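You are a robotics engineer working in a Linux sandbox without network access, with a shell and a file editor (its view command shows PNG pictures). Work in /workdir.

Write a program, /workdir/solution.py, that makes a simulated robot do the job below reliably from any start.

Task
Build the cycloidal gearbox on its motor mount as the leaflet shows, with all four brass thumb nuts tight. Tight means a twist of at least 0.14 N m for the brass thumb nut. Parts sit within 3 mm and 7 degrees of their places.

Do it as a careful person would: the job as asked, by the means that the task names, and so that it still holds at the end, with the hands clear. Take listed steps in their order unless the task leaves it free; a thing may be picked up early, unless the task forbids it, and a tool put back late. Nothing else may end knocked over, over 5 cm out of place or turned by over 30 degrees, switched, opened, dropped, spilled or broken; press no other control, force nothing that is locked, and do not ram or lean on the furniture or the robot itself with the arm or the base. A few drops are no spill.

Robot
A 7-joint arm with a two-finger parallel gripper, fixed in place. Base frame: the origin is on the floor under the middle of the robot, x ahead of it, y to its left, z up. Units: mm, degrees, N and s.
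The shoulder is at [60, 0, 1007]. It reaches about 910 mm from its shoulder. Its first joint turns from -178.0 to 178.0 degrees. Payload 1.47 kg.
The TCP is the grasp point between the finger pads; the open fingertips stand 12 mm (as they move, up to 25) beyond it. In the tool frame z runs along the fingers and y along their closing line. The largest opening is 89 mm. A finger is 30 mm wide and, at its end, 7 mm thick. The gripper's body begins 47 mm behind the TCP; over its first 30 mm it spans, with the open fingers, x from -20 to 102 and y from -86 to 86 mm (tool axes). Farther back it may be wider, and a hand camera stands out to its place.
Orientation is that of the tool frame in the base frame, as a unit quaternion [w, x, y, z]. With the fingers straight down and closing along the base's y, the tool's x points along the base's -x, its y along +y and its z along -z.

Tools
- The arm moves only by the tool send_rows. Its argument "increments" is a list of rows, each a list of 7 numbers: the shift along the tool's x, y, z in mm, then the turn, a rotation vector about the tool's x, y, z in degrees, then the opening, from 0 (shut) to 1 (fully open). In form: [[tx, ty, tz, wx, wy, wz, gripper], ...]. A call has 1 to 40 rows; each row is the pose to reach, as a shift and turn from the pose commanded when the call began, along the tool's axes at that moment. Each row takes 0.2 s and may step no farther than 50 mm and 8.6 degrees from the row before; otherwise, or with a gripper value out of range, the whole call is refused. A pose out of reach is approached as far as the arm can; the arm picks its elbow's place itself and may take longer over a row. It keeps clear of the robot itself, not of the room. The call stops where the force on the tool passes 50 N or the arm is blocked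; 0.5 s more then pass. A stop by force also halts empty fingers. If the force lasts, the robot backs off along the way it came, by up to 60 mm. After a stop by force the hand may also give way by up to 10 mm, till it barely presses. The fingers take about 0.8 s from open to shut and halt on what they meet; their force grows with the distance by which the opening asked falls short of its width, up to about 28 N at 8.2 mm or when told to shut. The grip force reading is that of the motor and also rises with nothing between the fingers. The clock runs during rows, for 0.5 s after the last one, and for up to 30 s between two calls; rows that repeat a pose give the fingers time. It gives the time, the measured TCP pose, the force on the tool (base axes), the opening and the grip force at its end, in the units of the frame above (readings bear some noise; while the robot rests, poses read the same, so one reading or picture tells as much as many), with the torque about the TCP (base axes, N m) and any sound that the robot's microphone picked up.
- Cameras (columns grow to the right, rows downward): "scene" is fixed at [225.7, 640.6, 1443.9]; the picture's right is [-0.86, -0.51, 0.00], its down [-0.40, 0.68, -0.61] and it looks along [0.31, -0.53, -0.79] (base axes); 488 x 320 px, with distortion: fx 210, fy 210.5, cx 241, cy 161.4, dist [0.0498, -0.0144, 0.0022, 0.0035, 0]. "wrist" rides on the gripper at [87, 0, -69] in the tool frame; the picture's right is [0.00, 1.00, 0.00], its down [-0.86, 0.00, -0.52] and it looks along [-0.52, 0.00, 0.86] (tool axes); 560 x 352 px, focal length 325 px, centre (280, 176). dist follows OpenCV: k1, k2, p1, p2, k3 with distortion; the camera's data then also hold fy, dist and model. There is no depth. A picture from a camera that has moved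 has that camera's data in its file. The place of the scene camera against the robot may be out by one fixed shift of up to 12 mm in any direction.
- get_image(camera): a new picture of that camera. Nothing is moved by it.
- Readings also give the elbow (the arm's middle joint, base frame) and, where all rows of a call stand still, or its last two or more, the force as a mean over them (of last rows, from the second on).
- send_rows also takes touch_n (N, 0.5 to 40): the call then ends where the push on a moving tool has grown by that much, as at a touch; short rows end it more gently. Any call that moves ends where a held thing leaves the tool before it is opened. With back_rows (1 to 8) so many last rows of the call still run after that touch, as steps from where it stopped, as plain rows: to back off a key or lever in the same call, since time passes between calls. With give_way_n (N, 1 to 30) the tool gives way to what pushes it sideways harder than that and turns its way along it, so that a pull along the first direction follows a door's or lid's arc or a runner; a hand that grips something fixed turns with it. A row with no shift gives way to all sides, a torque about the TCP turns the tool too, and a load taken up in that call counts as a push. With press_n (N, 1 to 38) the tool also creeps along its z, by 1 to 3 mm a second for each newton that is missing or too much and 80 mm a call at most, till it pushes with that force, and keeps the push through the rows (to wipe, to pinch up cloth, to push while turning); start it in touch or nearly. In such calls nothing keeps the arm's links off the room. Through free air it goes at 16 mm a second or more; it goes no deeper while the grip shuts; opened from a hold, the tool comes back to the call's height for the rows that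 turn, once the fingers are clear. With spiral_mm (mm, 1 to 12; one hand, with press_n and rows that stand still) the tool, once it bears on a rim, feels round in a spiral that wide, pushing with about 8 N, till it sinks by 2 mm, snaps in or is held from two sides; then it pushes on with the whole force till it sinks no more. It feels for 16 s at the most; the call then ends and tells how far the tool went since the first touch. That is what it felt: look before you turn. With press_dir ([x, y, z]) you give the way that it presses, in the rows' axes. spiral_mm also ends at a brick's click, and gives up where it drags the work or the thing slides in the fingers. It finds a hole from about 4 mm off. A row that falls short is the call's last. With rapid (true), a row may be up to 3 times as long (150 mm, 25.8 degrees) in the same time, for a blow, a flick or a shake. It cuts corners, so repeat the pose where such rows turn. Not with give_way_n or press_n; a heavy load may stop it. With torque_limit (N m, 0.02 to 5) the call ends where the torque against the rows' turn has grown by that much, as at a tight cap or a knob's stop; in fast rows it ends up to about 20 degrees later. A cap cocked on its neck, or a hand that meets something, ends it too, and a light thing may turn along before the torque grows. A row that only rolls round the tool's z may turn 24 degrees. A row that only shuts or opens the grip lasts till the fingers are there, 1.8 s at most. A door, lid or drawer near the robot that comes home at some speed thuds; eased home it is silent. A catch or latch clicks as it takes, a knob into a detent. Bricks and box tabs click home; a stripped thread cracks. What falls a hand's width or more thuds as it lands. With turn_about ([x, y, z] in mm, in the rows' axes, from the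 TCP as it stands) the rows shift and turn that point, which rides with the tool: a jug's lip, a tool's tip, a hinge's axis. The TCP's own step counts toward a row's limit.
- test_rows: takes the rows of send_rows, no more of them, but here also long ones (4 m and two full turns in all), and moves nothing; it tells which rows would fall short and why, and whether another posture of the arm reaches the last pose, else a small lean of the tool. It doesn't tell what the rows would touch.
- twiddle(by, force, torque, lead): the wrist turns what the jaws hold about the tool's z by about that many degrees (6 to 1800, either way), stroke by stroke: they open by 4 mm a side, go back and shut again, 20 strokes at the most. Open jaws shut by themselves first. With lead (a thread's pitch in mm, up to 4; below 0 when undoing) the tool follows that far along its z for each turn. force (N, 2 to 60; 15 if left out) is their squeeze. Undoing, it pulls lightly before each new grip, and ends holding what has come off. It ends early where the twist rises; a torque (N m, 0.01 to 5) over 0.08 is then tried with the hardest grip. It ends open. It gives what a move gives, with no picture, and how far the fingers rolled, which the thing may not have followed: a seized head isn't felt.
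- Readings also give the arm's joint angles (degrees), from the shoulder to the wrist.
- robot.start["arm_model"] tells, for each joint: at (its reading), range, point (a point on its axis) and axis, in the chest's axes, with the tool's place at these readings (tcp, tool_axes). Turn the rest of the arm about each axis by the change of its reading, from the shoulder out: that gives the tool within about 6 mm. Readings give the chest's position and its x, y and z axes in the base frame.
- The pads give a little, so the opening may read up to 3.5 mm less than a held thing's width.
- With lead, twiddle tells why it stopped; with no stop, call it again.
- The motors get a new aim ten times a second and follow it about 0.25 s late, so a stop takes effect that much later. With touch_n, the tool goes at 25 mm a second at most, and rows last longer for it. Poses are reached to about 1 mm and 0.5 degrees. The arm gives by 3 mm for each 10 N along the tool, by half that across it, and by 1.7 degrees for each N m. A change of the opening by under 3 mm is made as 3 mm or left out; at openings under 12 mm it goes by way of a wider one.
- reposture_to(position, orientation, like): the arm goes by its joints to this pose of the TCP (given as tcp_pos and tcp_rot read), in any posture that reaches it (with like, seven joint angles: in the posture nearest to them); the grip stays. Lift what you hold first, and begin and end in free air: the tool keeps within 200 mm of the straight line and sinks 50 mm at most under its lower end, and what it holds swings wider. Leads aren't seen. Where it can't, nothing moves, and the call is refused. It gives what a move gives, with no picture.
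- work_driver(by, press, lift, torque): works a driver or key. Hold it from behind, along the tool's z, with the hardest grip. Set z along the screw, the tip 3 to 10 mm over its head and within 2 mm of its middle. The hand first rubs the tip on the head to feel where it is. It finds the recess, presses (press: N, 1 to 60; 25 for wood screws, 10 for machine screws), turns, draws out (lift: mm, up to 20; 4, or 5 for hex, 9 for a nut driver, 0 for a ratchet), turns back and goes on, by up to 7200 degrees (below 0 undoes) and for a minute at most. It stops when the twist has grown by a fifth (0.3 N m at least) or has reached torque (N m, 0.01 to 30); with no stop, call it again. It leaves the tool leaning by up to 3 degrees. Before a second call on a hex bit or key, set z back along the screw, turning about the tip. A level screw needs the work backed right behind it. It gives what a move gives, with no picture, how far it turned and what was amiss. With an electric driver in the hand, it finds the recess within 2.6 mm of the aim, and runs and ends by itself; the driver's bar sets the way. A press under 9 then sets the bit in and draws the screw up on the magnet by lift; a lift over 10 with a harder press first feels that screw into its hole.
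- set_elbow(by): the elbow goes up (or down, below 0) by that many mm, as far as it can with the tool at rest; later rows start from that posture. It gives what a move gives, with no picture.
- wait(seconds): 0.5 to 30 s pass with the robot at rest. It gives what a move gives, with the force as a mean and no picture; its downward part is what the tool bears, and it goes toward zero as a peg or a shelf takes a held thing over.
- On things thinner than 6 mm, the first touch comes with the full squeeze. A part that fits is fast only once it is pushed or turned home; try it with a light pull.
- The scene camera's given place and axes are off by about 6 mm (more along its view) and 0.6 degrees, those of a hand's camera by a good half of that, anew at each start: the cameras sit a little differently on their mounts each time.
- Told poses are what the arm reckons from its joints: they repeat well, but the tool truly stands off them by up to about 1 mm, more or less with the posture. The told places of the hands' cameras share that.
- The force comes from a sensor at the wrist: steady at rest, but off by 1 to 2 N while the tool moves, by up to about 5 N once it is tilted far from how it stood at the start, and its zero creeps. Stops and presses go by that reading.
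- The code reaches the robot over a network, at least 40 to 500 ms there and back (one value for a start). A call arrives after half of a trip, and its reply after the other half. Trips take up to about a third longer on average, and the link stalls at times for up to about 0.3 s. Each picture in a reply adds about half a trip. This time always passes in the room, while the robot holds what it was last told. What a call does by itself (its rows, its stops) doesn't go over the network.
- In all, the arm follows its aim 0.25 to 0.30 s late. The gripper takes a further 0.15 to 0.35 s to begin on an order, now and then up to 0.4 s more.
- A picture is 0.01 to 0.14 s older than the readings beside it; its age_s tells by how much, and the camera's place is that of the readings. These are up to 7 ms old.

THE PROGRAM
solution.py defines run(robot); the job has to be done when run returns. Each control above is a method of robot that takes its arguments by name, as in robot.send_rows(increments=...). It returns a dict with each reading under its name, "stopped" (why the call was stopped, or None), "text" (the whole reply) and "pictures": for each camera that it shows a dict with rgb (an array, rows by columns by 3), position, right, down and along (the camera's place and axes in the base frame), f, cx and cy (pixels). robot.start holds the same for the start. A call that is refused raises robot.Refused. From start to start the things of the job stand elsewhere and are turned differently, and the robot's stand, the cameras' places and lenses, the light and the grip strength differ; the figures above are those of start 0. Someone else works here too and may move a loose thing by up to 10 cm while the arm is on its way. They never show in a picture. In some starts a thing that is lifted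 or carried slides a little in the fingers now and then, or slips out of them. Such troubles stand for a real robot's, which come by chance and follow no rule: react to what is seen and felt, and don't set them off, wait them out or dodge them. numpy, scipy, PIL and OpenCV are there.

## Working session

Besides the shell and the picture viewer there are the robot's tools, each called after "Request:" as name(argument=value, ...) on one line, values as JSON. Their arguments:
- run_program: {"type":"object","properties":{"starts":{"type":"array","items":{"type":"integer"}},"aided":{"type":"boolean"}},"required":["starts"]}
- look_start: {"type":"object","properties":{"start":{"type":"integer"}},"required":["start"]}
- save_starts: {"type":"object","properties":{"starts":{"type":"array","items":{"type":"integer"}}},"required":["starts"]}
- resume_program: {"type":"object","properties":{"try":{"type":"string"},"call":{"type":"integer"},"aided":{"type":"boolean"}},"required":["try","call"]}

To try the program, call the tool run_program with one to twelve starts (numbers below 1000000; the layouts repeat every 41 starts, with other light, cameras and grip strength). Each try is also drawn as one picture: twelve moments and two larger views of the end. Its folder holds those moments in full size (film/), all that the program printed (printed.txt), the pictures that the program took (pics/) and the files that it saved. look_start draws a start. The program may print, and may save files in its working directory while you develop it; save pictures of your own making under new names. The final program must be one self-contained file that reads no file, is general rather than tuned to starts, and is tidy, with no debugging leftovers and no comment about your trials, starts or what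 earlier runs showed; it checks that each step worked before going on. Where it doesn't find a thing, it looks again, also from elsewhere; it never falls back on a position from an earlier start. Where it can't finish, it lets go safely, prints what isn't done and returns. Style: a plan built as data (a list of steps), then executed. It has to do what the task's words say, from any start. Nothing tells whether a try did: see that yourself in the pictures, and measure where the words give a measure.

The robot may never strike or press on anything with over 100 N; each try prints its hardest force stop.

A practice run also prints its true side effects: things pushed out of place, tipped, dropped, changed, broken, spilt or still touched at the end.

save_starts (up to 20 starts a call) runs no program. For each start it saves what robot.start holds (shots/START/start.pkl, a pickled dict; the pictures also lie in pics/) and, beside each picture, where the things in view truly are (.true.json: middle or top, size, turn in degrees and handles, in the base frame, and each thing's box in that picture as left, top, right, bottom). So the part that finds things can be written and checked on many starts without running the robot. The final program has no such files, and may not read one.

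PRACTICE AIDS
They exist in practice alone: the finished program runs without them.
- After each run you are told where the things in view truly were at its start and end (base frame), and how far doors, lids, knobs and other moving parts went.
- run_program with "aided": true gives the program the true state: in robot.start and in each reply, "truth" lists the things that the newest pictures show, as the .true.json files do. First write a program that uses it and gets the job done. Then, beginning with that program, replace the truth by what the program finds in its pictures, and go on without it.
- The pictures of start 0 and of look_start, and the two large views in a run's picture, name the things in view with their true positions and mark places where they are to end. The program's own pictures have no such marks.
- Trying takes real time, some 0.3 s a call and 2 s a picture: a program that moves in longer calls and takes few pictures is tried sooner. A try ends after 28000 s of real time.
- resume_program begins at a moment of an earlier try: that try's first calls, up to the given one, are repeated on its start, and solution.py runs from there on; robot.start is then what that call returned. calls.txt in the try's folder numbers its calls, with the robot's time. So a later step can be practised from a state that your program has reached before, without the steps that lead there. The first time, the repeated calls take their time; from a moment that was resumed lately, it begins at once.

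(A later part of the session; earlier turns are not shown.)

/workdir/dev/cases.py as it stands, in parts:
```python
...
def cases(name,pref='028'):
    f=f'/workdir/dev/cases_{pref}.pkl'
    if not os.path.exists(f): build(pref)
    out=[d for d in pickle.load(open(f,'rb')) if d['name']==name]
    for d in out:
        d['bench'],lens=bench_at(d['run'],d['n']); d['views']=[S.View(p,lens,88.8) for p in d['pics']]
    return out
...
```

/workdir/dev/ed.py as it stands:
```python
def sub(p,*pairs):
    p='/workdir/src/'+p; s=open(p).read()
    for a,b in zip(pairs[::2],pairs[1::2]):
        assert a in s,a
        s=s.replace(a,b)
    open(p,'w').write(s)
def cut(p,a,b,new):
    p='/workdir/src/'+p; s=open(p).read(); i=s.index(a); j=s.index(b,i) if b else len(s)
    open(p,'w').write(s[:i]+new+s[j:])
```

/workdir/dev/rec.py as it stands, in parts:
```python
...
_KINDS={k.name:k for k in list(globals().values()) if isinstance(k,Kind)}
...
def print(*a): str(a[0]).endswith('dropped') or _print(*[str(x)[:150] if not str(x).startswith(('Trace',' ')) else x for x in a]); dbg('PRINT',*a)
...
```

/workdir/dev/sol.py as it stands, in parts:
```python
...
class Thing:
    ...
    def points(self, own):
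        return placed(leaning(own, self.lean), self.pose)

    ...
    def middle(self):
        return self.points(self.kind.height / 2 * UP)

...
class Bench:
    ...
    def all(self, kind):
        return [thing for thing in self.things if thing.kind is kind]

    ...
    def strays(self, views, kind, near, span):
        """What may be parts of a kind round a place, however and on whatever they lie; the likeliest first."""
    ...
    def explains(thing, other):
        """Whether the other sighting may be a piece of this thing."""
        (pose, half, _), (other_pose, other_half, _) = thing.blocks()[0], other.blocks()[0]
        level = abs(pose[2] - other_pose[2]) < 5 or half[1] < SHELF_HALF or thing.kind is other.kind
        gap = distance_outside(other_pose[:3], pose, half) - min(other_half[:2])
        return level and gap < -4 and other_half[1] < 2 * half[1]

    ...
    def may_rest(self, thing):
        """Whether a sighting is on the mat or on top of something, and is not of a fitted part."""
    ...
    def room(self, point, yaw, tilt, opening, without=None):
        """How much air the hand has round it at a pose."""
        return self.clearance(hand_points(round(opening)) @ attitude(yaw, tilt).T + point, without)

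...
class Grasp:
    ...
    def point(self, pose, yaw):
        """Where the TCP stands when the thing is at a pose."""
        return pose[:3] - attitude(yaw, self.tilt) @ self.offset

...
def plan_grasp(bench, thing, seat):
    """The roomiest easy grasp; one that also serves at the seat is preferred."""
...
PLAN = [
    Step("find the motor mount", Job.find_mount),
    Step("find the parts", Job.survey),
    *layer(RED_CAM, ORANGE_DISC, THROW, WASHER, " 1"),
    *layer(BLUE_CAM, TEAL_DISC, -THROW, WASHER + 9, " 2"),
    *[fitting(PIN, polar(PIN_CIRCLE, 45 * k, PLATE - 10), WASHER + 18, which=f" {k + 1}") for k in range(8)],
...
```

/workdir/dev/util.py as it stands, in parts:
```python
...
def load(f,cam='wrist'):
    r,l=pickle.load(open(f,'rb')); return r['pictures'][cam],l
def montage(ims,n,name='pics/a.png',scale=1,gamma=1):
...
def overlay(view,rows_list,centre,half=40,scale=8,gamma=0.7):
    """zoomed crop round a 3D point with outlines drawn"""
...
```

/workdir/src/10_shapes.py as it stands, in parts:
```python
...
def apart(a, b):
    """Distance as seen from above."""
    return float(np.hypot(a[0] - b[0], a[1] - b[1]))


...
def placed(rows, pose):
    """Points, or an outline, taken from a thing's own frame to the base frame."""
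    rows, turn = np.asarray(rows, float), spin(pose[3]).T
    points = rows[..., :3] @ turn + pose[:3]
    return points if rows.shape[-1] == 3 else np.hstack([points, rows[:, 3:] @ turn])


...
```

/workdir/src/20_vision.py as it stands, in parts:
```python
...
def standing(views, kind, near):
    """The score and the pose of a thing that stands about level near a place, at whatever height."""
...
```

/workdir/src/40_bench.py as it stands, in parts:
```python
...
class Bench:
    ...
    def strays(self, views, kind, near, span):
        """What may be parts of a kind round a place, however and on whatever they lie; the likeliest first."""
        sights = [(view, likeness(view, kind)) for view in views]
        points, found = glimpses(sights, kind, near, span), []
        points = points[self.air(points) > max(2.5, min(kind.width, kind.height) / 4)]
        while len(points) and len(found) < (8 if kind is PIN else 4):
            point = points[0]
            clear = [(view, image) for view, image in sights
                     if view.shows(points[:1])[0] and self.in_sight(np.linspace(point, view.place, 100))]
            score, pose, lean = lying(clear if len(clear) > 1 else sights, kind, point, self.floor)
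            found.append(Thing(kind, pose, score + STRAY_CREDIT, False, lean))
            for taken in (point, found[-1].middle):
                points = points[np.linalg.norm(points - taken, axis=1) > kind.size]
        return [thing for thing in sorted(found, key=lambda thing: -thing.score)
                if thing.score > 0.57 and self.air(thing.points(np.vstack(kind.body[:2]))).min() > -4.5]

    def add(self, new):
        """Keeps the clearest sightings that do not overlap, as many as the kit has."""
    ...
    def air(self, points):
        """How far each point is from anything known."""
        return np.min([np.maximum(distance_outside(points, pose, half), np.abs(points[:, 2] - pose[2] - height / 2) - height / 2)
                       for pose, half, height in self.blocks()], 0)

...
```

```bash
cd /workdir && cat > dev/chk.py <<'EOF'
import sys,time; sys.path.insert(0,'/workdir/dev')
from cases import *
names={d['name'] for d in pickle.load(open('/workdir/dev/cases_028.pkl','rb'))} if len(sys.argv)<2 else None
if names: print(names); sys.exit()
for name in sys.argv[1:]:
  kind=S._KINDS[name]
  seat=[ (s.arguments[0][-1] if isinstance(s.arguments[0],list) else s.arguments[0]) for s in S.PLAN[2:]]; seat=[s for s in seat if s.kind is kind][-1]
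  for i,d in enumerate(cases(name)):
    b=d['bench']; b.racked=[h for h in S.RACK_HOLES if any(np.linalg.norm(S.placed(h,r.pose)+[0,0,23]-t['centre'])<4 for t in d['truth'] for r in b.all(S.RACK))]; b.fallen={kind}; b.tried=[]
    b.things=[t for t in b.things if t.kind is not kind or any(np.linalg.norm(t.middle-x['centre'])<5 and np.linalg.norm(d['c']-x['centre'])>3 for x in d['truth'])]
    t0=time.time(); near=np.r_[d['c'][:2]+[25,-20],b.mount[2]]
    F=[f for f in b.strays(d['views'][2:],kind,near,150) if b.may_rest(f) and not any(b.explains(t,f) for t in b.things)]
    s=f"{i} z{d['c'][2]-740:.0f} t{d['tilt']:.0f} r{S.apart(d['c'],b.mount):.0f} {time.time()-t0:.0f}s "+' '.join(f"[{f.score:.2f} e{np.linalg.norm(f.middle-d['c']):.0f} l{f.lean}]" for f in F[:3])
    sc,p=S.standing(d['views'][2:],kind,d['c']-kind.height/2*S.UP)
    if sc: s+=f" ST{sc:.2f} e{np.round(p[:3]+kind.height/2*S.UP-d['c'],0)}"
    if F:
        t0=time.time()
        try: g=S.plan_grasp(b,F[0],seat); s+=f" G t{g.tilt} r{g.righting:.0f} room{b.room(g.point(F[0].pose,g.yaw),g.yaw,g.tilt,g.width+g.slack,F[0]):.0f} {time.time()-t0:.0f}s"
        except S.Trouble as e: s+=' NOGRASP'
    print(s)
EOF
python3 dev/chk.py; (python3 dev/chk.py "ring pin" > /tmp/a.txt 2>&1 &  python3 dev/chk.py "thumb nut" "output flange" >/tmp/b.txt 2>&1; wait); cat /tmp/a.txt /tmp/b.txt
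```

```text
{'cover', 'ring pin', 'output flange', 'thumb nut'}
0 z23 t0 r93 5s [0.92 e3 l0] [0.71 e80 l0] ST0.87 e[1. 1. 1.] G t0 r0 room14 0s
1 z9 t77 r70 4s [0.93 e38 l0] [0.90 e38 l0] [0.84 e2 l75] G t0 r0 room17 0s
2 z23 t0 r125 5s [0.93 e48 l0] [0.86 e2 l0] [0.80 e56 l90] ST0.87 e[1. 1. 1.] G t0 r0 room18 0s
3 z4 t90 r109 5s [0.94 e79 l0] [0.92 e78 l0] [0.91 e57 l79] G t0 r0 room17 0s
4 z23 t0 r97 4s [0.88 e3 l0] [0.87 e2 l0] ST0.87 e[0. 1. 1.] G t0 r0 room13 0s
5 z23 t0 r153 5s [0.90 e56 l0] [0.88 e55 l0] [0.77 e3 l0] ST0.87 e[0. 1. 2.] G t0 r0 room12 0s
6 z84 t90 r26 5s [0.92 e95 l0] [0.88 e95 l0] [0.81 e3 l90] G t0 r0 room17 0s
7 z4 t90 r107 5s [0.91 e58 l0] [0.77 e3 l90] [0.75 e83 l0] G t0 r0 room19 0s
8 z23 t0 r91 5s [0.90 e32 l0] [0.88 e3 l0] [0.88 e3 l0] ST0.88 e[0. 1. 2.] G t0 r0 room13 0s
9 z23 t0 r129 5s [0.97 e2 l0] ST0.87 e[-1. -1.  1.] G t0 r0 room20 0s
10 z16 t54 r119 6s [0.95 e15 l0] [0.94 e16 l0] [0.73 e102 l0] ST0.69 e[-7. 11.  8.] G t0 r0 room20 0s
11 z23 t0 r156 5s [0.95 e2 l0] [0.91 e35 l0] [0.90 e34 l0] ST0.87 e[-0. -1.  0.] G t0 r0 room14 0s
12 z23 t0 r171 5s [0.95 e2 l0] [0.94 e1 l0] [0.88 e56 l0] ST0.87 e[-1. -1.  0.] G t0 r0 room14 0s
13 z9 t90 r67 5s [0.95 e95 l0] [0.92 e75 l0] [0.91 e75 l0] G t0 r0 room12 0s
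14 z64 t90 r36 4s [0.75 e1 l90] [0.74 e35 l0] [0.59 e65 l0] G t-15 r0 room-4 1s
15 z4 t90 r67 5s [0.82 e1 l90] [0.72 e104 l0] NOGRASP
16 z4 t90 r93 5s [0.83 e1 l90] [0.75 e102 l84] [0.69 e97 l0] G t0 r0 room5 1s
17 z43 t0 r131 5s [0.86 e2 l0] [0.77 e104 l90] [0.64 e88 l90] ST0.85 e[-1. -0.  1.] G t0 r0 room12 0s
18 z23 t0 r101 5s [0.96 e2 l0] [0.81 e68 l90] [0.79 e41 l0] ST0.86 e[-0. -1.  1.] G t0 r0 room14 0s
19 z64 t90 r47 4s [0.76 e1 l90] [0.60 e86 l0] G t20 r-90 room0 1s
20 z23 t0 r172 5s [0.87 e1 l0] [0.62 e131 l0] ST0.88 e[-1. -1.  1.] G t0 r0 room13 0s
21 z23 t0 r148 5s [0.90 e24 l0] [0.86 e2 l0] [0.57 e112 l0] ST0.87 e[-1. -0.  1.] G t0 r0 room14 0s
22 z23 t0 r113 4s [0.90 e71 l0] [0.86 e2 l0] ST0.87 e[-0. -1.  1.] G t0 r0 room15 0s
23 z23 t0 r95 5s [0.93 e65 l0] [0.92 e64 l0] [0.90 e18 l0] ST0.87 e[-0. -0.  1.] G t0 r0 room23 0s
24 z4 t90 r116 4s [0.80 e0 l90] [0.70 e112 l0] G t0 r0 room17 0s
25 z23 t0 r136 5s [0.91 e2 l0] [0.80 e61 l90] [0.67 e102 l0] ST0.81 e[0. 0. 1.] G t0 r0 room21 0s
26 z23 t0 r154 5s [0.93 e2 l0] [0.93 e30 l0] [0.76 e57 l90] ST0.84 e[ 1. -0.  1.] G t0 r0 room14 0s
27 z24 t90 r267 4s [0.82 e1 l90] [0.80 e114 l0] [0.65 e157 l90] ST0.82 e[-10.  11.   5.] G t-62 r90 room1 1s
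28 z64 t90 r42 5s [0.94 e129 l0] [0.90 e139 l0] [0.83 e104 l90] G t0 r0 room17 0s
29 z43 t0 r159 4s [0.75 e2 l0] [0.74 e2 l0] [0.63 e141 l0] ST0.85 e[-1. -0.  1.] G t0 r0 room12 0s
30 z83 t0 r40 4s [0.84 e2 l0] [0.62 e23 l0] ST0.83 e[-1. -0.  1.] G t0 r0 room6 0s
31 z8 t78 r70 4s [0.65 e88 l0] [0.62 e1 l79] [0.58 e138 l90] G t0 r0 room5 0s
32 z23 t0 r121 5s [0.88 e52 l79] [0.79 e3 l0] ST0.87 e[-1. -0.  1.] G t0 r0 room14 0s
33 z23 t0 r143 5s [0.85 e117 l90] [0.85 e117 l90] [0.82 e1 l0] ST0.86 e[-1.  1.  1.] G t20 r-90 room23 0s
34 z23 t0 r92 4s [0.83 e2 l0] [0.61 e93 l0] ST0.82 e[1. 0. 1.] G t0 r0 room22 0s
35 z4 t90 r92 5s [0.79 e24 l0] [0.77 e3 l90] [0.76 e2 l90] G t0 r0 room21 0s
36 z4 t90 r96 5s [0.84 e1 l90] [0.82 e49 l90] [0.64 e99 l0] G t20 r-90 room8 0s
37 z4 t90 r134 4s [0.83 e2 l90] [0.79 e52 l90] [0.65 e123 l90] G t20 r-90 room7 0s
38 z4 t90 r117 4s [0.87 e77 l90] [0.73 e121 l90] [0.64 e2 l90] G t20 r-90 room14 0s
39 z23 t0 r96 4s [0.96 e2 l0] ST0.86 e[0. 0. 0.] G t0 r0 room12 0s
40 z24 t90 r234 4s [0.87 e138 l0] [0.78 e1 l90] G t0 r0 room16 0s
41 z34 t45 r200 4s [0.91 e107 l0] [0.84 e44 l90] [0.83 e44 l90] ST0.64 e[-5. 13.  1.] G t0 r0 room12 0s
42 z6 t97 r83 5s [0.94 e43 l0] [0.93 e43 l0] [0.90 e43 l0] G t0 r0 room16 0s
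43 z23 t0 r104 4s [0.94 e3 l0] [0.73 e82 l0] ST0.86 e[1. 0. 1.] G t0 r0 room12 0s
44 z28 t0 r74 5s [0.96 e33 l0] [0.94 e32 l0] [0.88 e3 l0] ST0.85 e[-0.  0.  1.] G t0 r0 room15 0s
45 z4 t90 r98 5s [0.91 e46 l0] [0.90 e1 l90] [0.87 e55 l0] G t0 r0 room14 0s
46 z9 t90 r67 5s [0.94 e54 l0] [0.93 e53 l0] [0.85 e32 l90] G t0 r0 room14 0s
0 z7 t180 r140 2s [0.77 e2 l0] [0.77 e2 l0] ST0.86 e[ 1.  1. -2.] G t0 r0 room5 0s
1 z7 t0 r129 2s [0.91 e2 l0] [0.73 e37 l0] [0.73 e36 l0] ST0.90 e[1. 2. 1.] G t0 r0 room13 0s
2 z7 t0 r83 2s [0.86 e1 l0] ST0.87 e[1. 1. 1.] G t0 r0 room9 0s
3 z67 t0 r40 2s [0.79 e2 l0] [0.78 e5 l90] ST0.89 e[-0.  1.  1.] G t0 r0 room2 1s
4 z9 t35 r221 2s [0.77 e2 l90] ST0.63 e[ 1. -2. -2.] G t-45 r73 room5 0s
5 z111 t0 r56 2s [0.74 e2 l0] [0.73 e4 l90] ST0.87 e[-1. -0.  1.] G t0 r0 room14 0s
6 z7 t180 r104 2s [0.81 e116 l0] ST0.61 e[-0. -1. -4.] G t0 r0 room13 0s
7 z31 t180 r162 2s [0.73 e2 l0] ST0.82 e[-0. -0. -2.] G t0 r0 room21 0s
8 z111 t0 r57 2s [0.73 e6 l180] [0.72 e6 l180] ST0.88 e[-0. -1.  1.] G t20 r-90 room13 0s
9 z7 t180 r113 2s [0.95 e1 l0] ST0.84 e[-0. -1. -2.] G t0 r0 room14 0s
10 z10 t90 r151 2s [1.02 e1 l90] G t0 r-70 room43 0s
11 z7 t0 r165 2s [0.95 e1 l0] [0.90 e223 l90] ST0.91 e[ 1. -0.  1.] G t0 r0 room48 0s
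12 z7 t180 r113 2s [1.00 e151 l90] [0.96 e2 l180] ST0.75 e[ 0.  0. -3.] G t0 r-70 room44 0s
13 z7 t0 r153 2s [0.86 e1 l0] ST0.90 e[-1.  0.  0.] G t0 r0 room21 0s
14 z7 t0 r126 2s [0.88 e74 l0] [0.79 e1 l0] ST0.90 e[ 0. -0.  0.] G t0 r0 room19 0s
15 z7 t0 r111 2s [0.81 e2 l0] ST0.90 e[ 1. -0.  1.] G t0 r0 room18 0s
16 z7 t0 r78 2s [0.63 e122 l90] [0.62 e2 l0] ST0.71 e[ 1. -0. -0.] G t20 r-90 room14 0s
17 z7 t180 r160 2s [0.91 e133 l90] [0.87 e1 l0] [0.72 e130 l90] ST0.82 e[ 1. -0. -2.] G t-62 r90 room2 0s
18 z9 t46 r585 1s  ST0.53 e[-2. -3. -2.]
19 z10 t90 r104 2s [0.90 e0 l90] G t10 r-80 room3 0s
20 z111 t0 r56 2s [0.78 e2 l0] [0.76 e4 l90] ST0.88 e[-0.  0.  1.] G t0 r0 room14 0s
21 z111 t0 r57 2s [0.97 e214 l90] [0.72 e4 l90] [0.72 e4 l90] ST0.88 e[1. 1. 1.] G t0 r-70 room4 0s
0 z94 t12 r6 5s [0.69 e11 l0] [0.59 e93 l115] G t0 r0 room20 0s
1 z26 t0 r156 7s [0.80 e1 l0] ST0.60 e[0. 1. 0.] G t0 r0 room43 0s
2 z94 t12 r5 4s [0.66 e86 l115] [0.64 e11 l0] NOGRASP
3 z26 t0 r133 5s [0.93 e2 l0] [0.58 e116 l115] ST0.58 e[-0. -0.  0.] G t0 r0 room16 0s
4 z106 t0 r10 5s [0.70 e2 l0] G t0 r0 room21 0s
5 z94 t11 r4 4s [0.64 e93 l115] ST0.53 e[-1. -1. -4.] NOGRASP
6 z90 t0 r1 4s [0.61 e88 l115] [0.60 e86 l115] ST0.56 e[ 1. -0. -0.] NOGRASP
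7 z90 t0 r1 4s  ST0.52 e[-0. -1. -2.]
8 z21 t115 r163 7s [0.87 e2 l115] G t20 r-90 room13 0s
```

```bash
cd /workdir && cat > dev/chk.py <<'EOF'
import sys,time; sys.path.insert(0,'/workdir/dev')
from cases import *
for name in sys.argv[1:]:
  kind=S._KINDS[name]; false=[]
  seat=[ (s.arguments[0][-1] if isinstance(s.arguments[0],list) else s.arguments[0]) for s in S.PLAN[2:]]; seat=[s for s in seat if s.kind is kind][-1]
  out=[]
  for i,d in enumerate(cases(name)):
    b=d['bench']; b.racked=[h for h in S.RACK_HOLES if any(np.linalg.norm(S.placed(h,r.pose)+[0,0,23]-t['centre'])<8 for t in d['truth'] for r in b.all(S.RACK))]; b.fallen={kind}; b.tried=[]
    T=[t for t in d['truth'] if name.split()[-1] in t['name'] and name.split()[0] in t['name']]
    b.things=[t for t in b.things if t.kind is not kind or any(np.linalg.norm(t.middle-x['centre'])<5 and np.linalg.norm(d['c']-x['centre'])>3 for x in T)]
    near=np.r_[d['c'][:2]+[25,-20],b.mount[2]]
    F=[f for f in b.strays(d['views'][2:],kind,near,150) if b.may_rest(f) and not any(b.explains(t,f) for t in b.things)]
    true=[f for f in F if np.linalg.norm(f.middle-d['c'])<8]
    bad=[f for f in F if min(np.linalg.norm(f.middle-t['centre']) for t in T)>=8]
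    s=f"{i}:t{d['tilt']:.0f} "+(f"{true[0].score:.2f}" if true else 'MISS')+(f"/{bad[0].score:.2f}" if bad else '')
    if true:
        try: g=S.plan_grasp(b,true[0],seat); s+=f" G{g.tilt},{g.righting:.0f},{b.room(g.point(true[0].pose,g.yaw),g.yaw,g.tilt,g.width+g.slack,true[0]):.0f}"
        except S.Trouble as e: s+=' NOGRASP'
    out.append(s); false+=[(f.score,i,f,d) for f in bad[:1]]
  print(' | '.join(out))
  ims=[]
  for sc,i,f,d in sorted(false,key=lambda x:-x[0])[:18]:
    for v in d['views'][2:6:2]:
        ims.append(overlay(v,[np.c_[f.points(np.array([[0,0,0],[0,0,kind.height]])),np.zeros((2,3))]],f.middle,half=40,scale=2,gamma=0.9))
    cv2.putText(ims[-2],f"{i} {sc:.2f} l{f.lean} z{f.middle[2]-740:.0f}",(2,12),0,0.45,(255,255,0))
  montage(ims,6)
EOF
python3 dev/chk.py "ring pin"
```

```text
0:t0 0.92/0.71 G0,0,14 | 1:t77 0.84/0.81 G0,0,14 | 2:t0 0.86 G0,0,14 | 3:t90 0.88/0.72 G20,-90,14 | 4:t0 0.88 G0,0,13 | 5:t0 0.77 G0,0,14 | 6:t90 0.81/0.61 G20,-90,3 | 7:t90 0.77 G20,-90,10 | 8:t0 0.88 G0,0,14 | 9:t0 0.97 G0,0,20 | 10:t54 MISS/0.73 | 11:t0 0.95 G0,0,14 | 12:t0 0.95 G0,0,14 | 13:t90 0.70/0.64 G20,-90,3 | 14:t90 0.75/0.74 G-15,0,-4 | 15:t90 0.82/0.72 NOGRASP | 16:t90 0.83/0.69 G0,0,5 | 17:t0 0.86/0.59 G0,0,12 | 18:t0 0.96/0.66 G0,0,14 | 19:t90 0.76/0.60 G20,-90,0 | 20:t0 0.87/0.62 G0,0,13 | 21:t0 0.86/0.57 G0,0,23 | 22:t0 0.86 G0,0,12 | 23:t0 MISS/0.67 | 24:t90 0.80/0.70 G0,0,17 | 25:t0 0.91/0.67 G0,0,21 | 26:t0 0.93/0.62 G0,0,14 | 27:t90 0.82 G-62,90,1 | 28:t90 0.64 G0,0,-0 | 29:t0 0.75/0.63 G0,0,12 | 30:t0 0.84/0.62 G0,0,6 | 31:t78 0.62/0.65 G0,0,12 | 32:t0 0.79 G0,0,15 | 33:t0 0.82 G0,0,27 | 34:t0 0.83/0.61 G0,0,22 | 35:t90 0.77/0.61 G0,0,13 | 36:t90 0.84/0.64 G20,-90,8 | 37:t90 0.83 G20,-90,7 | 38:t90 0.64/0.63 NOGRASP | 39:t0 0.96 G0,0,12 | 40:t90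 0.78 G20,-90,1 | 41:t45 MISS | 42:t97 0.77/0.70 G20,-90,4 | 43:t0 0.94/0.73 G0,0,12 | 44:t0 0.88/0.62 G0,0,10 | 45:t90 0.90/0.60 G-62,90,10 | 46:t90 MISS/0.60
```

View /workdir/pics/a.png

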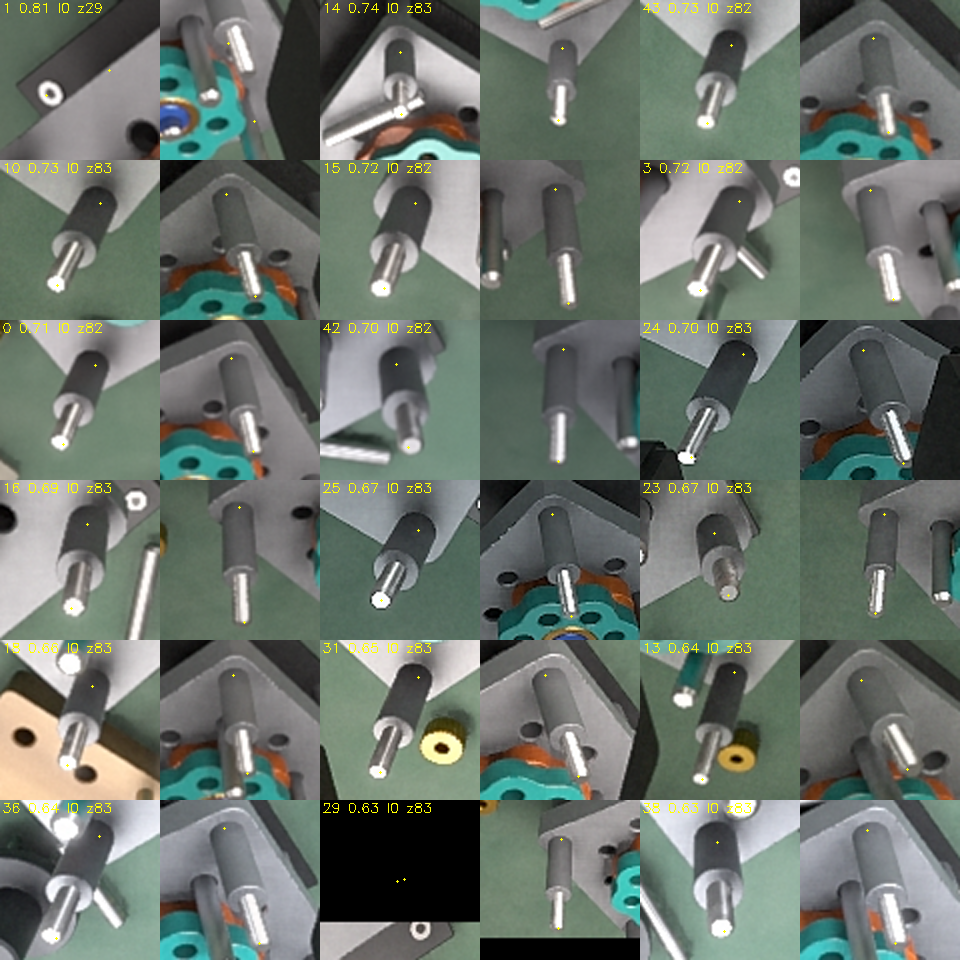

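```bash
cd /workdir && python3 - <<'EOF'
import sys; sys.path.insert(0,'dev')
from ed import *
sub('40_bench.py','''        return [thing for thing in sorted(found, key=lambda thing: -thing.score)
                if thing.score > 0.57 and self.air(thing.points(np.vstack(kind.body[:2]))).min() > -4.5]
''','''        return [thing for thing in sorted(found, key=lambda thing: -thing.score)
                if thing.score > 0.57 and self.air(thing.middle[None])[0] > -3.5
                and self.air(thing.points(np.vstack(kind.body[:2]))).min() > -4.5]
''')
EOF
./build.sh && python3 dev/chk.py "ring pin" && ./build.sh dev/t_slip2.py
```

```text
0:t0 0.92 G0,0,14 | 1:t77 0.84/0.81 G0,0,14 | 2:t0 0.86 G0,0,14 | 3:t90 0.88 G20,-90,14 | 4:t0 0.88 G0,0,13 | 5:t0 0.77 G0,0,14 | 6:t90 0.81/0.57 G20,-90,3 | 7:t90 0.77 G20,-90,10 | 8:t0 0.88 G0,0,14 | 9:t0 0.97 G0,0,20 | 10:t54 MISS | 11:t0 0.95 G0,0,14 | 12:t0 0.95 G0,0,14 | 13:t90 0.70 G20,-90,3 | 14:t90 0.75/0.59 G-15,0,-4 | 15:t90 0.82 NOGRASP | 16:t90 0.83/0.59 G0,0,5 | 17:t0 0.86/0.59 G0,0,12 | 18:t0 0.96 G0,0,14 | 19:t90 0.76/0.60 G20,-90,0 | 20:t0 0.87 G0,0,13 | 21:t0 0.86 G0,0,23 | 22:t0 0.86 G0,0,12 | 23:t0 MISS | 24:t90 0.80 G0,0,17 | 25:t0 0.91/0.66 G0,0,21 | 26:t0 0.93/0.62 G0,0,14 | 27:t90 0.82 G-62,90,1 | 28:t90 0.64 G0,0,-0 | 29:t0 0.75 G0,0,12 | 30:t0 0.84 G0,0,6 | 31:t78 0.62 G0,0,12 | 32:t0 0.79 G0,0,15 | 33:t0 0.82 G0,0,27 | 34:t0 0.83 G0,0,22 | 35:t90 0.77 G0,0,13 | 36:t90 0.84 G20,-90,8 | 37:t90 0.83 G20,-90,7 | 38:t90 0.64 NOGRASP | 39:t0 0.96 G0,0,12 | 40:t90 0.78 G20,-90,1 | 41:t45 MISS | 42:t97 0.77 G20,-90,4 | 43:t0 0.94 G0,0,12 | 44:t0 0.88 G0,0,10 | 45:t90 0.90/0.60 G-62,90,10 | 46:t90 MISS/0.60
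```

Request:
run_program(starts=[1,3,6,7,12,18,22,9], aided=true)

```text
start 1: the program ran to its end; ended at 3413 s after 1619 calls; force stops 0; side effects: none; picture: runs/029_start1/film.png
truly, at the start (base frame, mm): red cam middle [578.0, 241.0, 744.0], turned 102.0 degrees; bronze bush middle [234.0, 384.0, 744.0], turned -142.0 degrees; orange lobed disc middle [447.0, 98.0, 744.0], turned -130.0 degrees; blue cam middle [509.0, 454.0, 744.0], turned -85.0 degrees; bronze bush middle [534.0, 319.0, 744.0], turned -17.0 degrees; teal lobed disc middle [441.0, 247.0, 744.0], turned 65.0 degrees; dark output flange middle [328.0, 308.0, 766.0], turned 37.0 degrees; square gearbox cover middle [160.0, 466.0, 752.0], turned -150.0 degrees; brass thumb nut middle [469.0, 493.0, 747.0], turned -81.0 degrees; brass thumb nut middle [187.0, 572.0, 747.0], turned -105.0 degrees; brass thumb nut middle [399.0, 618.0, 747.0], turned -87.0 degrees; brass thumb nut middle [375.0, 575.0, 747.0], turned 5.0 degrees
truly, at the end (base frame, mm): bronze bush middle [234.0, 384.0, 744.0], turned -142.0 degrees; blue cam middle [509.0, 454.0, 744.0], turned -85.0 degrees; bronze bush middle [534.0, 319.0, 744.0], turned -17.0 degrees; teal lobed disc middle [441.0, 247.0, 744.0], turned 65.0 degrees; steel ring pin middle [276.0, 556.0, 768.0], turned -48.0 degrees; steel ring pin middle [296.0, 533.0, 768.0], turned -48.0 degrees; steel ring pin middle [260.0, 622.0, 768.0], turned -48.0 degrees; steel ring pin middle [280.0, 599.0, 768.0], turned -48.0 degrees; steel ring pin middle [447.0, 415.0, 813.0], turned 70.0 degrees; steel ring pin middle [438.0, 392.0, 813.0], turned -41.0 degrees; square gearbox cover middle [415.0, 415.0, 840.0], turned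 -135.0 degrees; brass thumb nut middle [223.0, 471.0, 747.0], turned -69.0 degrees; brass thumb nut middle [362.0, 477.0, 747.0], turned -113.0 degrees; brass thumb nut middle [378.0, 428.0, 752.0], turned -109.0 degrees; brass thumb nut middle [472.0, 415.0, 845.0], turned -22.0 degrees; wooden pin block middle [278.0, 577.0, 750.0], turned -48.0 degrees
fit output flange: the output flange cannot be held as its seat needs it
fit output flange: the output flange cannot be held as its seat needs it
fit output flange: the output flange cannot be held as its seat needs it
fit output flange: the output flange cannot be held as its seat needs it
FAILED fit output flange
fit cover: the cover cannot be held as its seat needs it
fit cover: the cover cannot be held as its seat needs it
screw on thumb nut 2: the hand cannot get at the thumb nut
screw on thumb nut 2: the hand cannot get at the thumb nut
screw on thumb nut 2: the hand cannot get at the thumb nut
screw on thumb nut 2: the hand cannot get at the thumb nut
FAILED screw on thumb nut 2
The end
real s 1997 cpu 273

start 3: the program ran to its end; ended at 2616 s after 1136 calls; force stops 0; side effects: none; picture: runs/029_start3/film.png
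truly, at the start (base frame, mm): bronze bush middle [640.0, -422.0, 744.0], turned -95.0 degrees; orange lobed disc middle [379.0, -411.0, 744.0], turned -34.0 degrees; bronze bush middle [632.0, -226.0, 744.0], turned 168.0 degrees; teal lobed disc middle [529.0, -439.0, 744.0], turned -43.0 degrees; steel ring pin middle [571.0, 138.0, 768.0], turned -75.0 degrees; steel ring pin middle [579.0, 109.0, 768.0], turned -75.0 degrees; steel ring pin middle [587.0, 80.0, 768.0], turned -75.0 degrees; steel ring pin middle [594.0, 51.0, 768.0], turned -75.0 degrees; steel ring pin middle [602.0, 146.0, 768.0], turned -75.0 degrees; steel ring pin middle [610.0, 117.0, 768.0], turned -75.0 degrees; steel ring pin middle [618.0, 88.0, 768.0], turned -75.0 degrees; steel ring pin middle [625.0, 59.0, 768.0], turned -75.0 degrees; dark output flange middle [679.0, -162.0, 766.0], turned 149.0 degrees; square gearbox cover middle [447.0, 69.0, 752.0], turned -88.0 degrees; brass thumb nut middle [444.0, -70.0, 747.0], turned -3.0 degrees; brass thumb nut middle [574.0, -44.0, 747.0], turned -20.0 degrees
truly, at the end (base frame, mm): bronze bush middle [640.0, -422.0, 744.0], turned -95.0 degrees; orange lobed disc middle [379.0, -411.0, 744.0], turned -34.0 degrees; bronze bush middle [632.0, -226.0, 744.0], turned 168.0 degrees; teal lobed disc middle [529.0, -439.0, 744.0], turned -43.0 degrees; steel ring pin middle [571.0, 138.0, 768.0], turned -75.0 degrees; steel ring pin middle [579.0, 109.0, 768.0], turned -75.0 degrees; steel ring pin middle [587.0, 80.0, 768.0], turned -75.0 degrees; steel ring pin middle [595.0, 51.0, 768.0], turned -75.0 degrees; steel ring pin middle [602.0, 146.0, 768.0], turned -75.0 degrees; steel ring pin middle [610.0, 117.0, 768.0],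 turned -75.0 degrees; steel ring pin middle [560.0, -172.0, 813.0], turned -115.0 degrees; steel ring pin middle [537.0, -182.0, 813.0], turned -34.0 degrees; dark output flange middle [429.0, -286.0, 766.0], turned -166.0 degrees; square gearbox cover middle [537.0, -150.0, 840.0], turned -90.0 degrees; brass thumb nut middle [444.0, -70.0, 747.0], turned -3.0 degrees; brass thumb nut middle [669.0, -56.0, 747.0], turned 112.0 degrees
fit output flange: the output flange cannot be held as its seat needs it
fit output flange: the output flange cannot be held as its seat needs it
fit output flange: the output flange cannot be held as its seat needs it
fit output flange: the output flange cannot be held as its seat needs it
FAILED fit output flange
The end
real s 1661 cpu 222

start 6: the program ran to its end; ended at 2981 s after 1286 calls; force stops 0; side effects: none; picture: runs/029_start6/film.png
truly, at the start (base frame, mm): red cam middle [671.0, 339.0, 744.0], turned 127.0 degrees; bronze bush middle [562.0, 68.0, 744.0], turned -25.0 degrees; orange lobed disc middle [654.0, 182.0, 744.0], turned 154.0 degrees; blue cam middle [673.0, 58.0, 744.0], turned -37.0 degrees; bronze bush middle [767.0, 121.0, 744.0], turned 128.0 degrees; teal lobed disc middle [459.0, 151.0, 744.0], turned 99.0 degrees; steel ring pin middle [427.0, 519.0, 768.0], turned -73.0 degrees; steel ring pin middle [436.0, 490.0, 768.0], turned -73.0 degrees; steel ring pin middle [445.0, 461.0, 768.0], turned -73.0 degrees; steel ring pin middle [453.0, 433.0, 768.0], turned -73.0 degrees; steel ring pin middle [458.0, 528.0, 768.0], turned -73.0 degrees; steel ring pin middle [467.0, 499.0, 768.0], turned -73.0 degrees; steel ring pin middle [475.0, 471.0, 768.0], turned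 -73.0 degrees; steel ring pin middle [484.0, 442.0, 768.0], turned -73.0 degrees; dark output flange middle [703.0, 264.0, 766.0], turned -37.0 degrees; square gearbox cover middle [325.0, 329.0, 752.0], turned 171.0 degrees
truly, at the end (base frame, mm): red cam middle [671.0, 339.0, 744.0], turned 127.0 degrees; orange lobed disc middle [654.0, 182.0, 744.0], turned 154.0 degrees; bronze bush middle [767.0, 121.0, 744.0], turned 128.0 degrees; teal lobed disc middle [459.0, 151.0, 744.0], turned 99.0 degrees; steel ring pin middle [427.0, 519.0, 768.0], turned -73.0 degrees; steel ring pin middle [436.0, 490.0, 768.0], turned -73.0 degrees; steel ring pin middle [445.0, 461.0, 768.0], turned -73.0 degrees; steel ring pin middle [454.0, 433.0, 768.0], turned -73.0 degrees; steel ring pin middle [458.0, 528.0, 768.0], turned -73.0 degrees; steel ring pin middle [467.0, 500.0, 768.0], turned -73.0 degrees; steel ring pin middle [544.0, 286.0, 813.0], turned -121.0 degrees; steel ring pin middle [553.0, 309.0, 813.0], turned 83.0 degrees; square gearbox cover middle [522.0, 309.0, 840.0], turned 135.0 degrees; brass thumb nut middle [490.0, 236.0, 747.0], turned 56.0 degrees; brass thumb nut middle [465.0, 309.0, 845.0], turned 167.0 degrees; brass thumb nut middle [578.0, 309.0, 845.0], turned 80.0 degrees
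fit ring pin 2: the fingers hold nothing
fit output flange: the output flange cannot be held as its seat needs it
fit output flange: the output flange cannot be held as its seat needs it
fit output flange: the output flange cannot be held as its seat needs it
fit output flange: the fingers hold nothing
FAILED fit output flange
The end
real s 1865 cpu 246

start 7: the program ran to its end; ended at 4044 s after 1706 calls; force stops 0; side effects: none; picture: runs/029_start7/film.png
truly, at the start (base frame, mm): red cam middle [819.0, 162.0, 744.0], turned -68.0 degrees; bronze bush middle [764.0, 322.0, 744.0], turned -34.0 degrees; orange lobed disc middle [684.0, 297.0, 744.0], turned 122.0 degrees; blue cam middle [851.0, 284.0, 744.0], turned 1.0 degrees; bronze bush middle [590.0, 202.0, 744.0], turned 91.0 degrees; teal lobed disc middle [626.0, 128.0, 744.0], turned 18.0 degrees; square gearbox cover middle [460.0, 319.0, 752.0], turned 102.0 degrees; brass thumb nut middle [354.0, 521.0, 747.0], turned -111.0 degrees; brass thumb nut middle [288.0, 505.0, 747.0], turned -153.0 degrees; brass thumb nut middle [380.0, 392.0, 747.0], turned -171.0 degrees; brass thumb nut middle [654.0, 452.0, 747.0], turned 96.0 degrees
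truly, at the end (base frame, mm): blue cam middle [851.0, 284.0, 744.0], turned 1.0 degrees; bronze bush middle [590.0, 202.0, 744.0], turned 91.0 degrees; steel ring pin middle [446.0, 527.0, 768.0], turned -60.0 degrees; steel ring pin middle [461.0, 502.0, 768.0], turned -60.0 degrees; steel ring pin middle [476.0, 476.0, 768.0], turned -60.0 degrees; steel ring pin middle [491.0, 450.0, 768.0], turned -60.0 degrees; steel ring pin middle [474.0, 544.0, 768.0], turned -60.0 degrees; steel ring pin middle [489.0, 518.0, 768.0], turned -60.0 degrees; steel ring pin middle [615.0, 357.0, 813.0], turned -135.0 degrees; dark output flange middle [312.0, 431.0, 766.0], turned 169.0 degrees; square gearbox cover middle [490.0, 366.0, 789.0], turned 134.0 degrees; brass thumb nut middle [526.0, 461.0, 767.0], turned 12.0 degrees; brass thumb nut middle [535.0, 380.0, 845.0], turned -178.0 degrees; brass thumb nut middle [648.0, 380.0, 845.0], turned 39.0 degrees; brass thumb nut middle [494.0, 283.0, 747.0], turned 86.0 degrees; wooden pin block middle [483.0, 497.0, 750.0], turned -60.0 degrees
fit output flange: the output flange cannot be held as its seat needs it
fit output flange: the output flange cannot be held as its seat needs it
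fit output flange: the output flange cannot be held as its seat needs it
fit output flange: the output flange cannot be held as its seat needs it
FAILED fit output flange
fit cover: no loose cover is found
fit cover: no loose cover is found
fit cover: no loose cover is found
fit cover: no loose cover is found
FAILED fit cover
The end
real s 2258 cpu 218

start 12: the program ran to its end; ended at 2562 s after 1183 calls; force stops 0; side effects: none; picture: runs/029_start12/film.png
truly, at the start (base frame, mm): red cam middle [645.0, -218.0, 744.0], turned -6.0 degrees; bronze bush middle [440.0, -419.0, 744.0], turned -48.0 degrees; orange lobed disc middle [286.0, -88.0, 744.0], turned -165.0 degrees; bronze bush middle [307.0, -410.0, 744.0], turned -154.0 degrees; teal lobed disc middle [299.0, -336.0, 744.0], turned 62.0 degrees; steel ring pin middle [556.0, 69.0, 768.0], turned -85.0 degrees; steel ring pin middle [559.0, 39.0, 768.0], turned -85.0 degrees; steel ring pin middle [561.0, 9.0, 768.0], turned -85.0 degrees; steel ring pin middle [564.0, -21.0, 768.0], turned -85.0 degrees; steel ring pin middle [588.0, 72.0, 768.0], turned -85.0 degrees; steel ring pin middle [591.0, 42.0, 768.0], turned -85.0 degrees; steel ring pin middle [593.0, 12.0, 768.0], turned -85.0 degrees; steel ring pin middle [596.0, -18.0, 768.0], turned -85.0 degrees; dark output flange middle [320.0, -189.0, 766.0], turned -126.0 degrees; square gearbox cover middle [403.0, 58.0, 752.0], turned -117.0 degrees; brass thumb nut middle [408.0, 179.0, 747.0], turned -87.0 degrees
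truly, at the end (base frame, mm): bronze bush middle [440.0, -419.0, 744.0], turned -48.0 degrees; orange lobed disc middle [286.0, -88.0, 744.0], turned -165.0 degrees; bronze bush middle [307.0, -410.0, 744.0], turned -154.0 degrees; teal lobed disc middle [299.0, -336.0, 744.0], turned 62.0 degrees; steel ring pin middle [510.0, -172.0, 813.0], turned -169.0 degrees; steel ring pin middle [487.0, -182.0, 813.0], turned -120.0 degrees; dark output flange middle [400.0, -297.0, 766.0], turned 159.0 degrees; square gearbox cover middle [487.0, -149.0, 840.0], turned -180.0 degrees; brass thumb nut middle [447.0, -110.0, 845.0], turned -142.0 degrees; brass thumb nut middle [527.0, -190.0, 845.0], turned -159.0 degrees; brass thumb nut middle [353.0, -92.0, 747.0], turned 46.0 degrees; wooden pin block middle [576.0, 26.0, 750.0], turned -85.0 degrees; gearbox leaflet middle [776.0, -80.0, 873.0], turned -92.0 degrees
fit output flange: the output flange cannot be held as its seat needs it
fit output flange: the output flange cannot be held as its seat needs it
fit output flange: the output flange cannot be held as its seat needs it
fit output flange: the output flange cannot be held as its seat needs it
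FAILED fit output flange
The end
real s 1425 cpu 98

start 18: the program ran to its end; ended at 2969 s after 1413 calls; force stops 0; side effects: gb nut3 on the floor; picture: runs/029_start18/film.png
truly, at the start (base frame, mm): orange lobed disc middle [318.0, -220.0, 744.0], turned -146.0 degrees; blue cam middle [401.0, -482.0, 744.0], turned -153.0 degrees; bronze bush middle [591.0, -133.0, 744.0], turned 33.0 degrees; teal lobed disc middle [529.0, -326.0, 744.0], turned 138.0 degrees; steel ring pin middle [535.0, 60.0, 768.0], turned -70.0 degrees; steel ring pin middle [545.0, 32.0, 768.0], turned -70.0 degrees; steel ring pin middle [555.0, 4.0, 768.0], turned -70.0 degrees; steel ring pin middle [566.0, -25.0, 768.0], turned -70.0 degrees; steel ring pin middle [565.0, 71.0, 768.0], turned -70.0 degrees; steel ring pin middle [575.0, 43.0, 768.0], turned -70.0 degrees; steel ring pin middle [585.0, 15.0, 768.0], turned -70.0 degrees; steel ring pin middle [596.0, -14.0, 768.0], turned -70.0 degrees; dark output flange middle [531.0, -421.0, 766.0], turned 160.0 degrees; square gearbox cover middle [383.0, 83.0, 752.0], turned 87.0 degrees; brass thumb nut middle [446.0, -25.0, 747.0], turned 154.0 degrees; brass thumb nut middle [478.0, 74.0, 747.0], turned -9.0 degrees
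truly, at the end (base frame, mm): red cam middle [389.0, -325.0, 744.0], turned 58.0 degrees; bronze bush middle [380.0, -132.0, 744.0], turned -178.0 degrees; orange lobed disc middle [318.0, -220.0, 744.0], turned -146.0 degrees; bronze bush middle [591.0, -133.0, 744.0], turned 33.0 degrees; teal lobed disc middle [529.0, -326.0, 744.0], turned 138.0 degrees; steel ring pin middle [523.0, 147.0, 763.0], turned -8.0 degrees; steel ring pin middle [510.0, -173.0, 813.0], turned -54.0 degrees; steel ring pin middle [564.0, 15.0, 764.0], turned -95.0 degrees; steel ring pin middle [487.0, -182.0, 813.0], turned -46.0 degrees; dark output flange middle [441.0, -398.0, 766.0], turned -154.0 degrees; square gearbox cover middle [488.0, -150.0, 840.0], turned 90.0 degrees; brass thumb nut middle [447.0, -110.0, 845.0], turned -171.0 degrees; brass thumb nut middle [527.0, -190.0, 845.0], turned 128.0 degrees; brass thumb nut middle [352.0, -389.0, 747.0], turned -86.0 degrees; wooden pin block middle [564.0, 23.0, 750.0], turned -71.0 degrees; gearbox leaflet middle [771.0, -120.0, 873.0], turned -84.0 degrees
fit output flange: the output flange cannot be held as its seat needs it
fit output flange: the output flange cannot be held as its seat needs it
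fit output flange: the output flange cannot be held as its seat needs it
fit output flange: the output flange cannot be held as its seat needs it
FAILED fit output flange
The end
real s 1769 cpu 224

start 22: the program ran to its end; ended at 5012 s after 2061 calls; force stops 0; side effects: none; picture: runs/029_start22/film.png
truly, at the start (base frame, mm): red cam middle [572.0, 67.0, 744.0], turned -95.0 degrees; bronze bush middle [752.0, 2.0, 744.0], turned -48.0 degrees; orange lobed disc middle [522.0, -202.0, 744.0], turned 2.0 degrees; blue cam middle [486.0, -32.0, 744.0], turned 160.0 degrees; bronze bush middle [689.0, -147.0, 744.0], turned 73.0 degrees; teal lobed disc middle [782.0, -126.0, 744.0], turned 70.0 degrees; steel ring pin middle [353.0, 0.0, 768.0], turned 3.0 degrees; steel ring pin middle [383.0, 1.0, 768.0], turned 3.0 degrees; steel ring pin middle [413.0, 3.0, 768.0], turned 3.0 degrees; steel ring pin middle [443.0, 5.0, 768.0], turned 3.0 degrees; steel ring pin middle [351.0, 32.0, 768.0], turned 3.0 degrees; steel ring pin middle [381.0, 33.0, 768.0], turned 3.0 degrees; steel ring pin middle [411.0, 35.0, 768.0], turned 3.0 degrees; steel ring pin middle [441.0, 37.0, 768.0], turned 3.0 degrees; dark output flange middle [807.0, 107.0, 766.0], turned 5.0 degrees; square gearbox cover middle [323.0, -116.0, 752.0], turned -139.0 degrees
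truly, at the end (base frame, mm): bronze bush middle [752.0, 2.0, 744.0], turned -48.0 degrees; orange lobed disc middle [522.0, -202.0, 744.0], turned 2.0 degrees; blue cam middle [490.0, -29.0, 744.0], turned 155.0 degrees; bronze bush middle [689.0, -147.0, 744.0], turned 73.0 degrees; teal lobed disc middle [782.0, -126.0, 744.0], turned 70.0 degrees; steel ring pin middle [623.0, 10.0, 813.0], turned 116.0 degrees; steel ring pin middle [383.0, 2.0, 768.0], turned 3.0 degrees; steel ring pin middle [412.0, 5.0, 768.0], turned 3.0 degrees; steel ring pin middle [632.0, -13.0, 813.0], turned 0.0 degrees; steel ring pin middle [351.0, 32.0, 768.0], turned 3.0 degrees; steel ring pin middle [381.0, 34.0, 768.0], turned 3.0 degrees; steel ring pin middle [411.0, 35.0, 768.0], turned 3.0 degrees; steel ring pin middle [441.0, 37.0, 768.0], turned 3.0 degrees; dark output flange middle [491.0, 119.0, 766.0], turned 8.0 degrees; square gearbox cover middle [459.0, -41.0, 754.0], turned -78.0 degrees; brass thumb nut middle [640.0, 27.0, 845.0], turned -162.0 degrees
fit ring pin 1: the hand met something over the ring pin
fit ring pin 1: the hand met something over the ring pin
fit output flange: the output flange cannot be held as its seat needs it
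fit output flange: the output flange cannot be held as its seat needs it
fit output flange: the output flange cannot be held as its seat needs it
fit output flange: the output flange cannot be held as its seat needs it
FAILED fit output flange
fit cover: the fingers hold nothing
fit cover: no loose cover is found
fit cover: no loose cover is found
fit cover: the fingers hold nothing
FAILED fit cover
screw on thumb nut 2: the hand met something over the thumb nut
The end
real s 2613 cpu 374

start 9: the program ran to its end; ended at 2702 s after 1159 calls; force stops 0; side effects: none; picture: runs/029_start9/film.png
truly, at the start (base frame, mm): red cam middle [609.0, 353.0, 744.0], turned -11.0 degrees; bronze bush middle [436.0, 146.0, 744.0], turned -32.0 degrees; orange lobed disc middle [704.0, 173.0, 744.0], turned -179.0 degrees; blue cam middle [526.0, 218.0, 744.0], turned 174.0 degrees; bronze bush middle [484.0, 109.0, 744.0], turned -40.0 degrees; teal lobed disc middle [521.0, 17.0, 744.0], turned -41.0 degrees; steel ring pin middle [317.0, 501.0, 768.0], turned -21.0 degrees; steel ring pin middle [345.0, 491.0, 768.0], turned -21.0 degrees; steel ring pin middle [373.0, 480.0, 768.0], turned -21.0 degrees; steel ring pin middle [401.0, 469.0, 768.0], turned -21.0 degrees; steel ring pin middle [328.0, 531.0, 768.0], turned -21.0 degrees; steel ring pin middle [356.0, 520.0, 768.0], turned -21.0 degrees; steel ring pin middle [384.0, 510.0, 768.0], turned -21.0 degrees; steel ring pin middle [412.0, 499.0, 768.0], turned -21.0 degrees; dark output flange middle [648.0, 242.0, 766.0], turned -50.0 degrees; square gearbox cover middle [359.0, 286.0, 752.0], turned 158.0 degrees
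truly, at the end (base frame, mm): red cam middle [609.0, 353.0, 744.0], turned -11.0 degrees; bronze bush middle [436.0, 146.0, 744.0], turned -32.0 degrees; orange lobed disc middle [704.0, 173.0, 744.0], turned -179.0 degrees; blue cam middle [526.0, 218.0, 744.0], turned 174.0 degrees; bronze bush middle [484.0, 109.0, 744.0], turned -40.0 degrees; steel ring pin middle [317.0, 501.0, 768.0], turned -21.0 degrees; steel ring pin middle [345.0, 491.0, 768.0], turned -21.0 degrees; steel ring pin middle [373.0, 480.0, 768.0], turned -21.0 degrees; steel ring pin middle [426.0, 432.0, 763.0], turned -86.0 degrees; steel ring pin middle [508.0, 322.0, 813.0], turned 37.0 degrees; steel ring pin middle [384.0, 510.0, 768.0], turned -21.0 degrees; steel ring pin middle [465.0, 379.0, 749.0], turned -179.0 degrees; dark output flange middle [613.0, 69.0, 766.0], turned 105.0 degrees; square gearbox cover middle [486.0, 344.0, 840.0], turned 135.0 degrees; brass thumb nut middle [429.0, 344.0, 845.0], turned -169.0 degrees; brass thumb nut middle [282.0, 350.0, 747.0], turned 24.0 degrees
fit ring pin 1: the fingers hold nothing
fit ring pin 1: the fingers hold nothing
fit ring pin 2: the fingers hold nothing
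fit output flange: the output flange cannot be held as its seat needs it
fit output flange: the fingers hold nothing
fit output flange: the output flange cannot be held as its seat needs it
fit output flange: the output flange cannot be held as its seat needs it
FAILED fit output flange
The end
real s 1640 cpu 227
```

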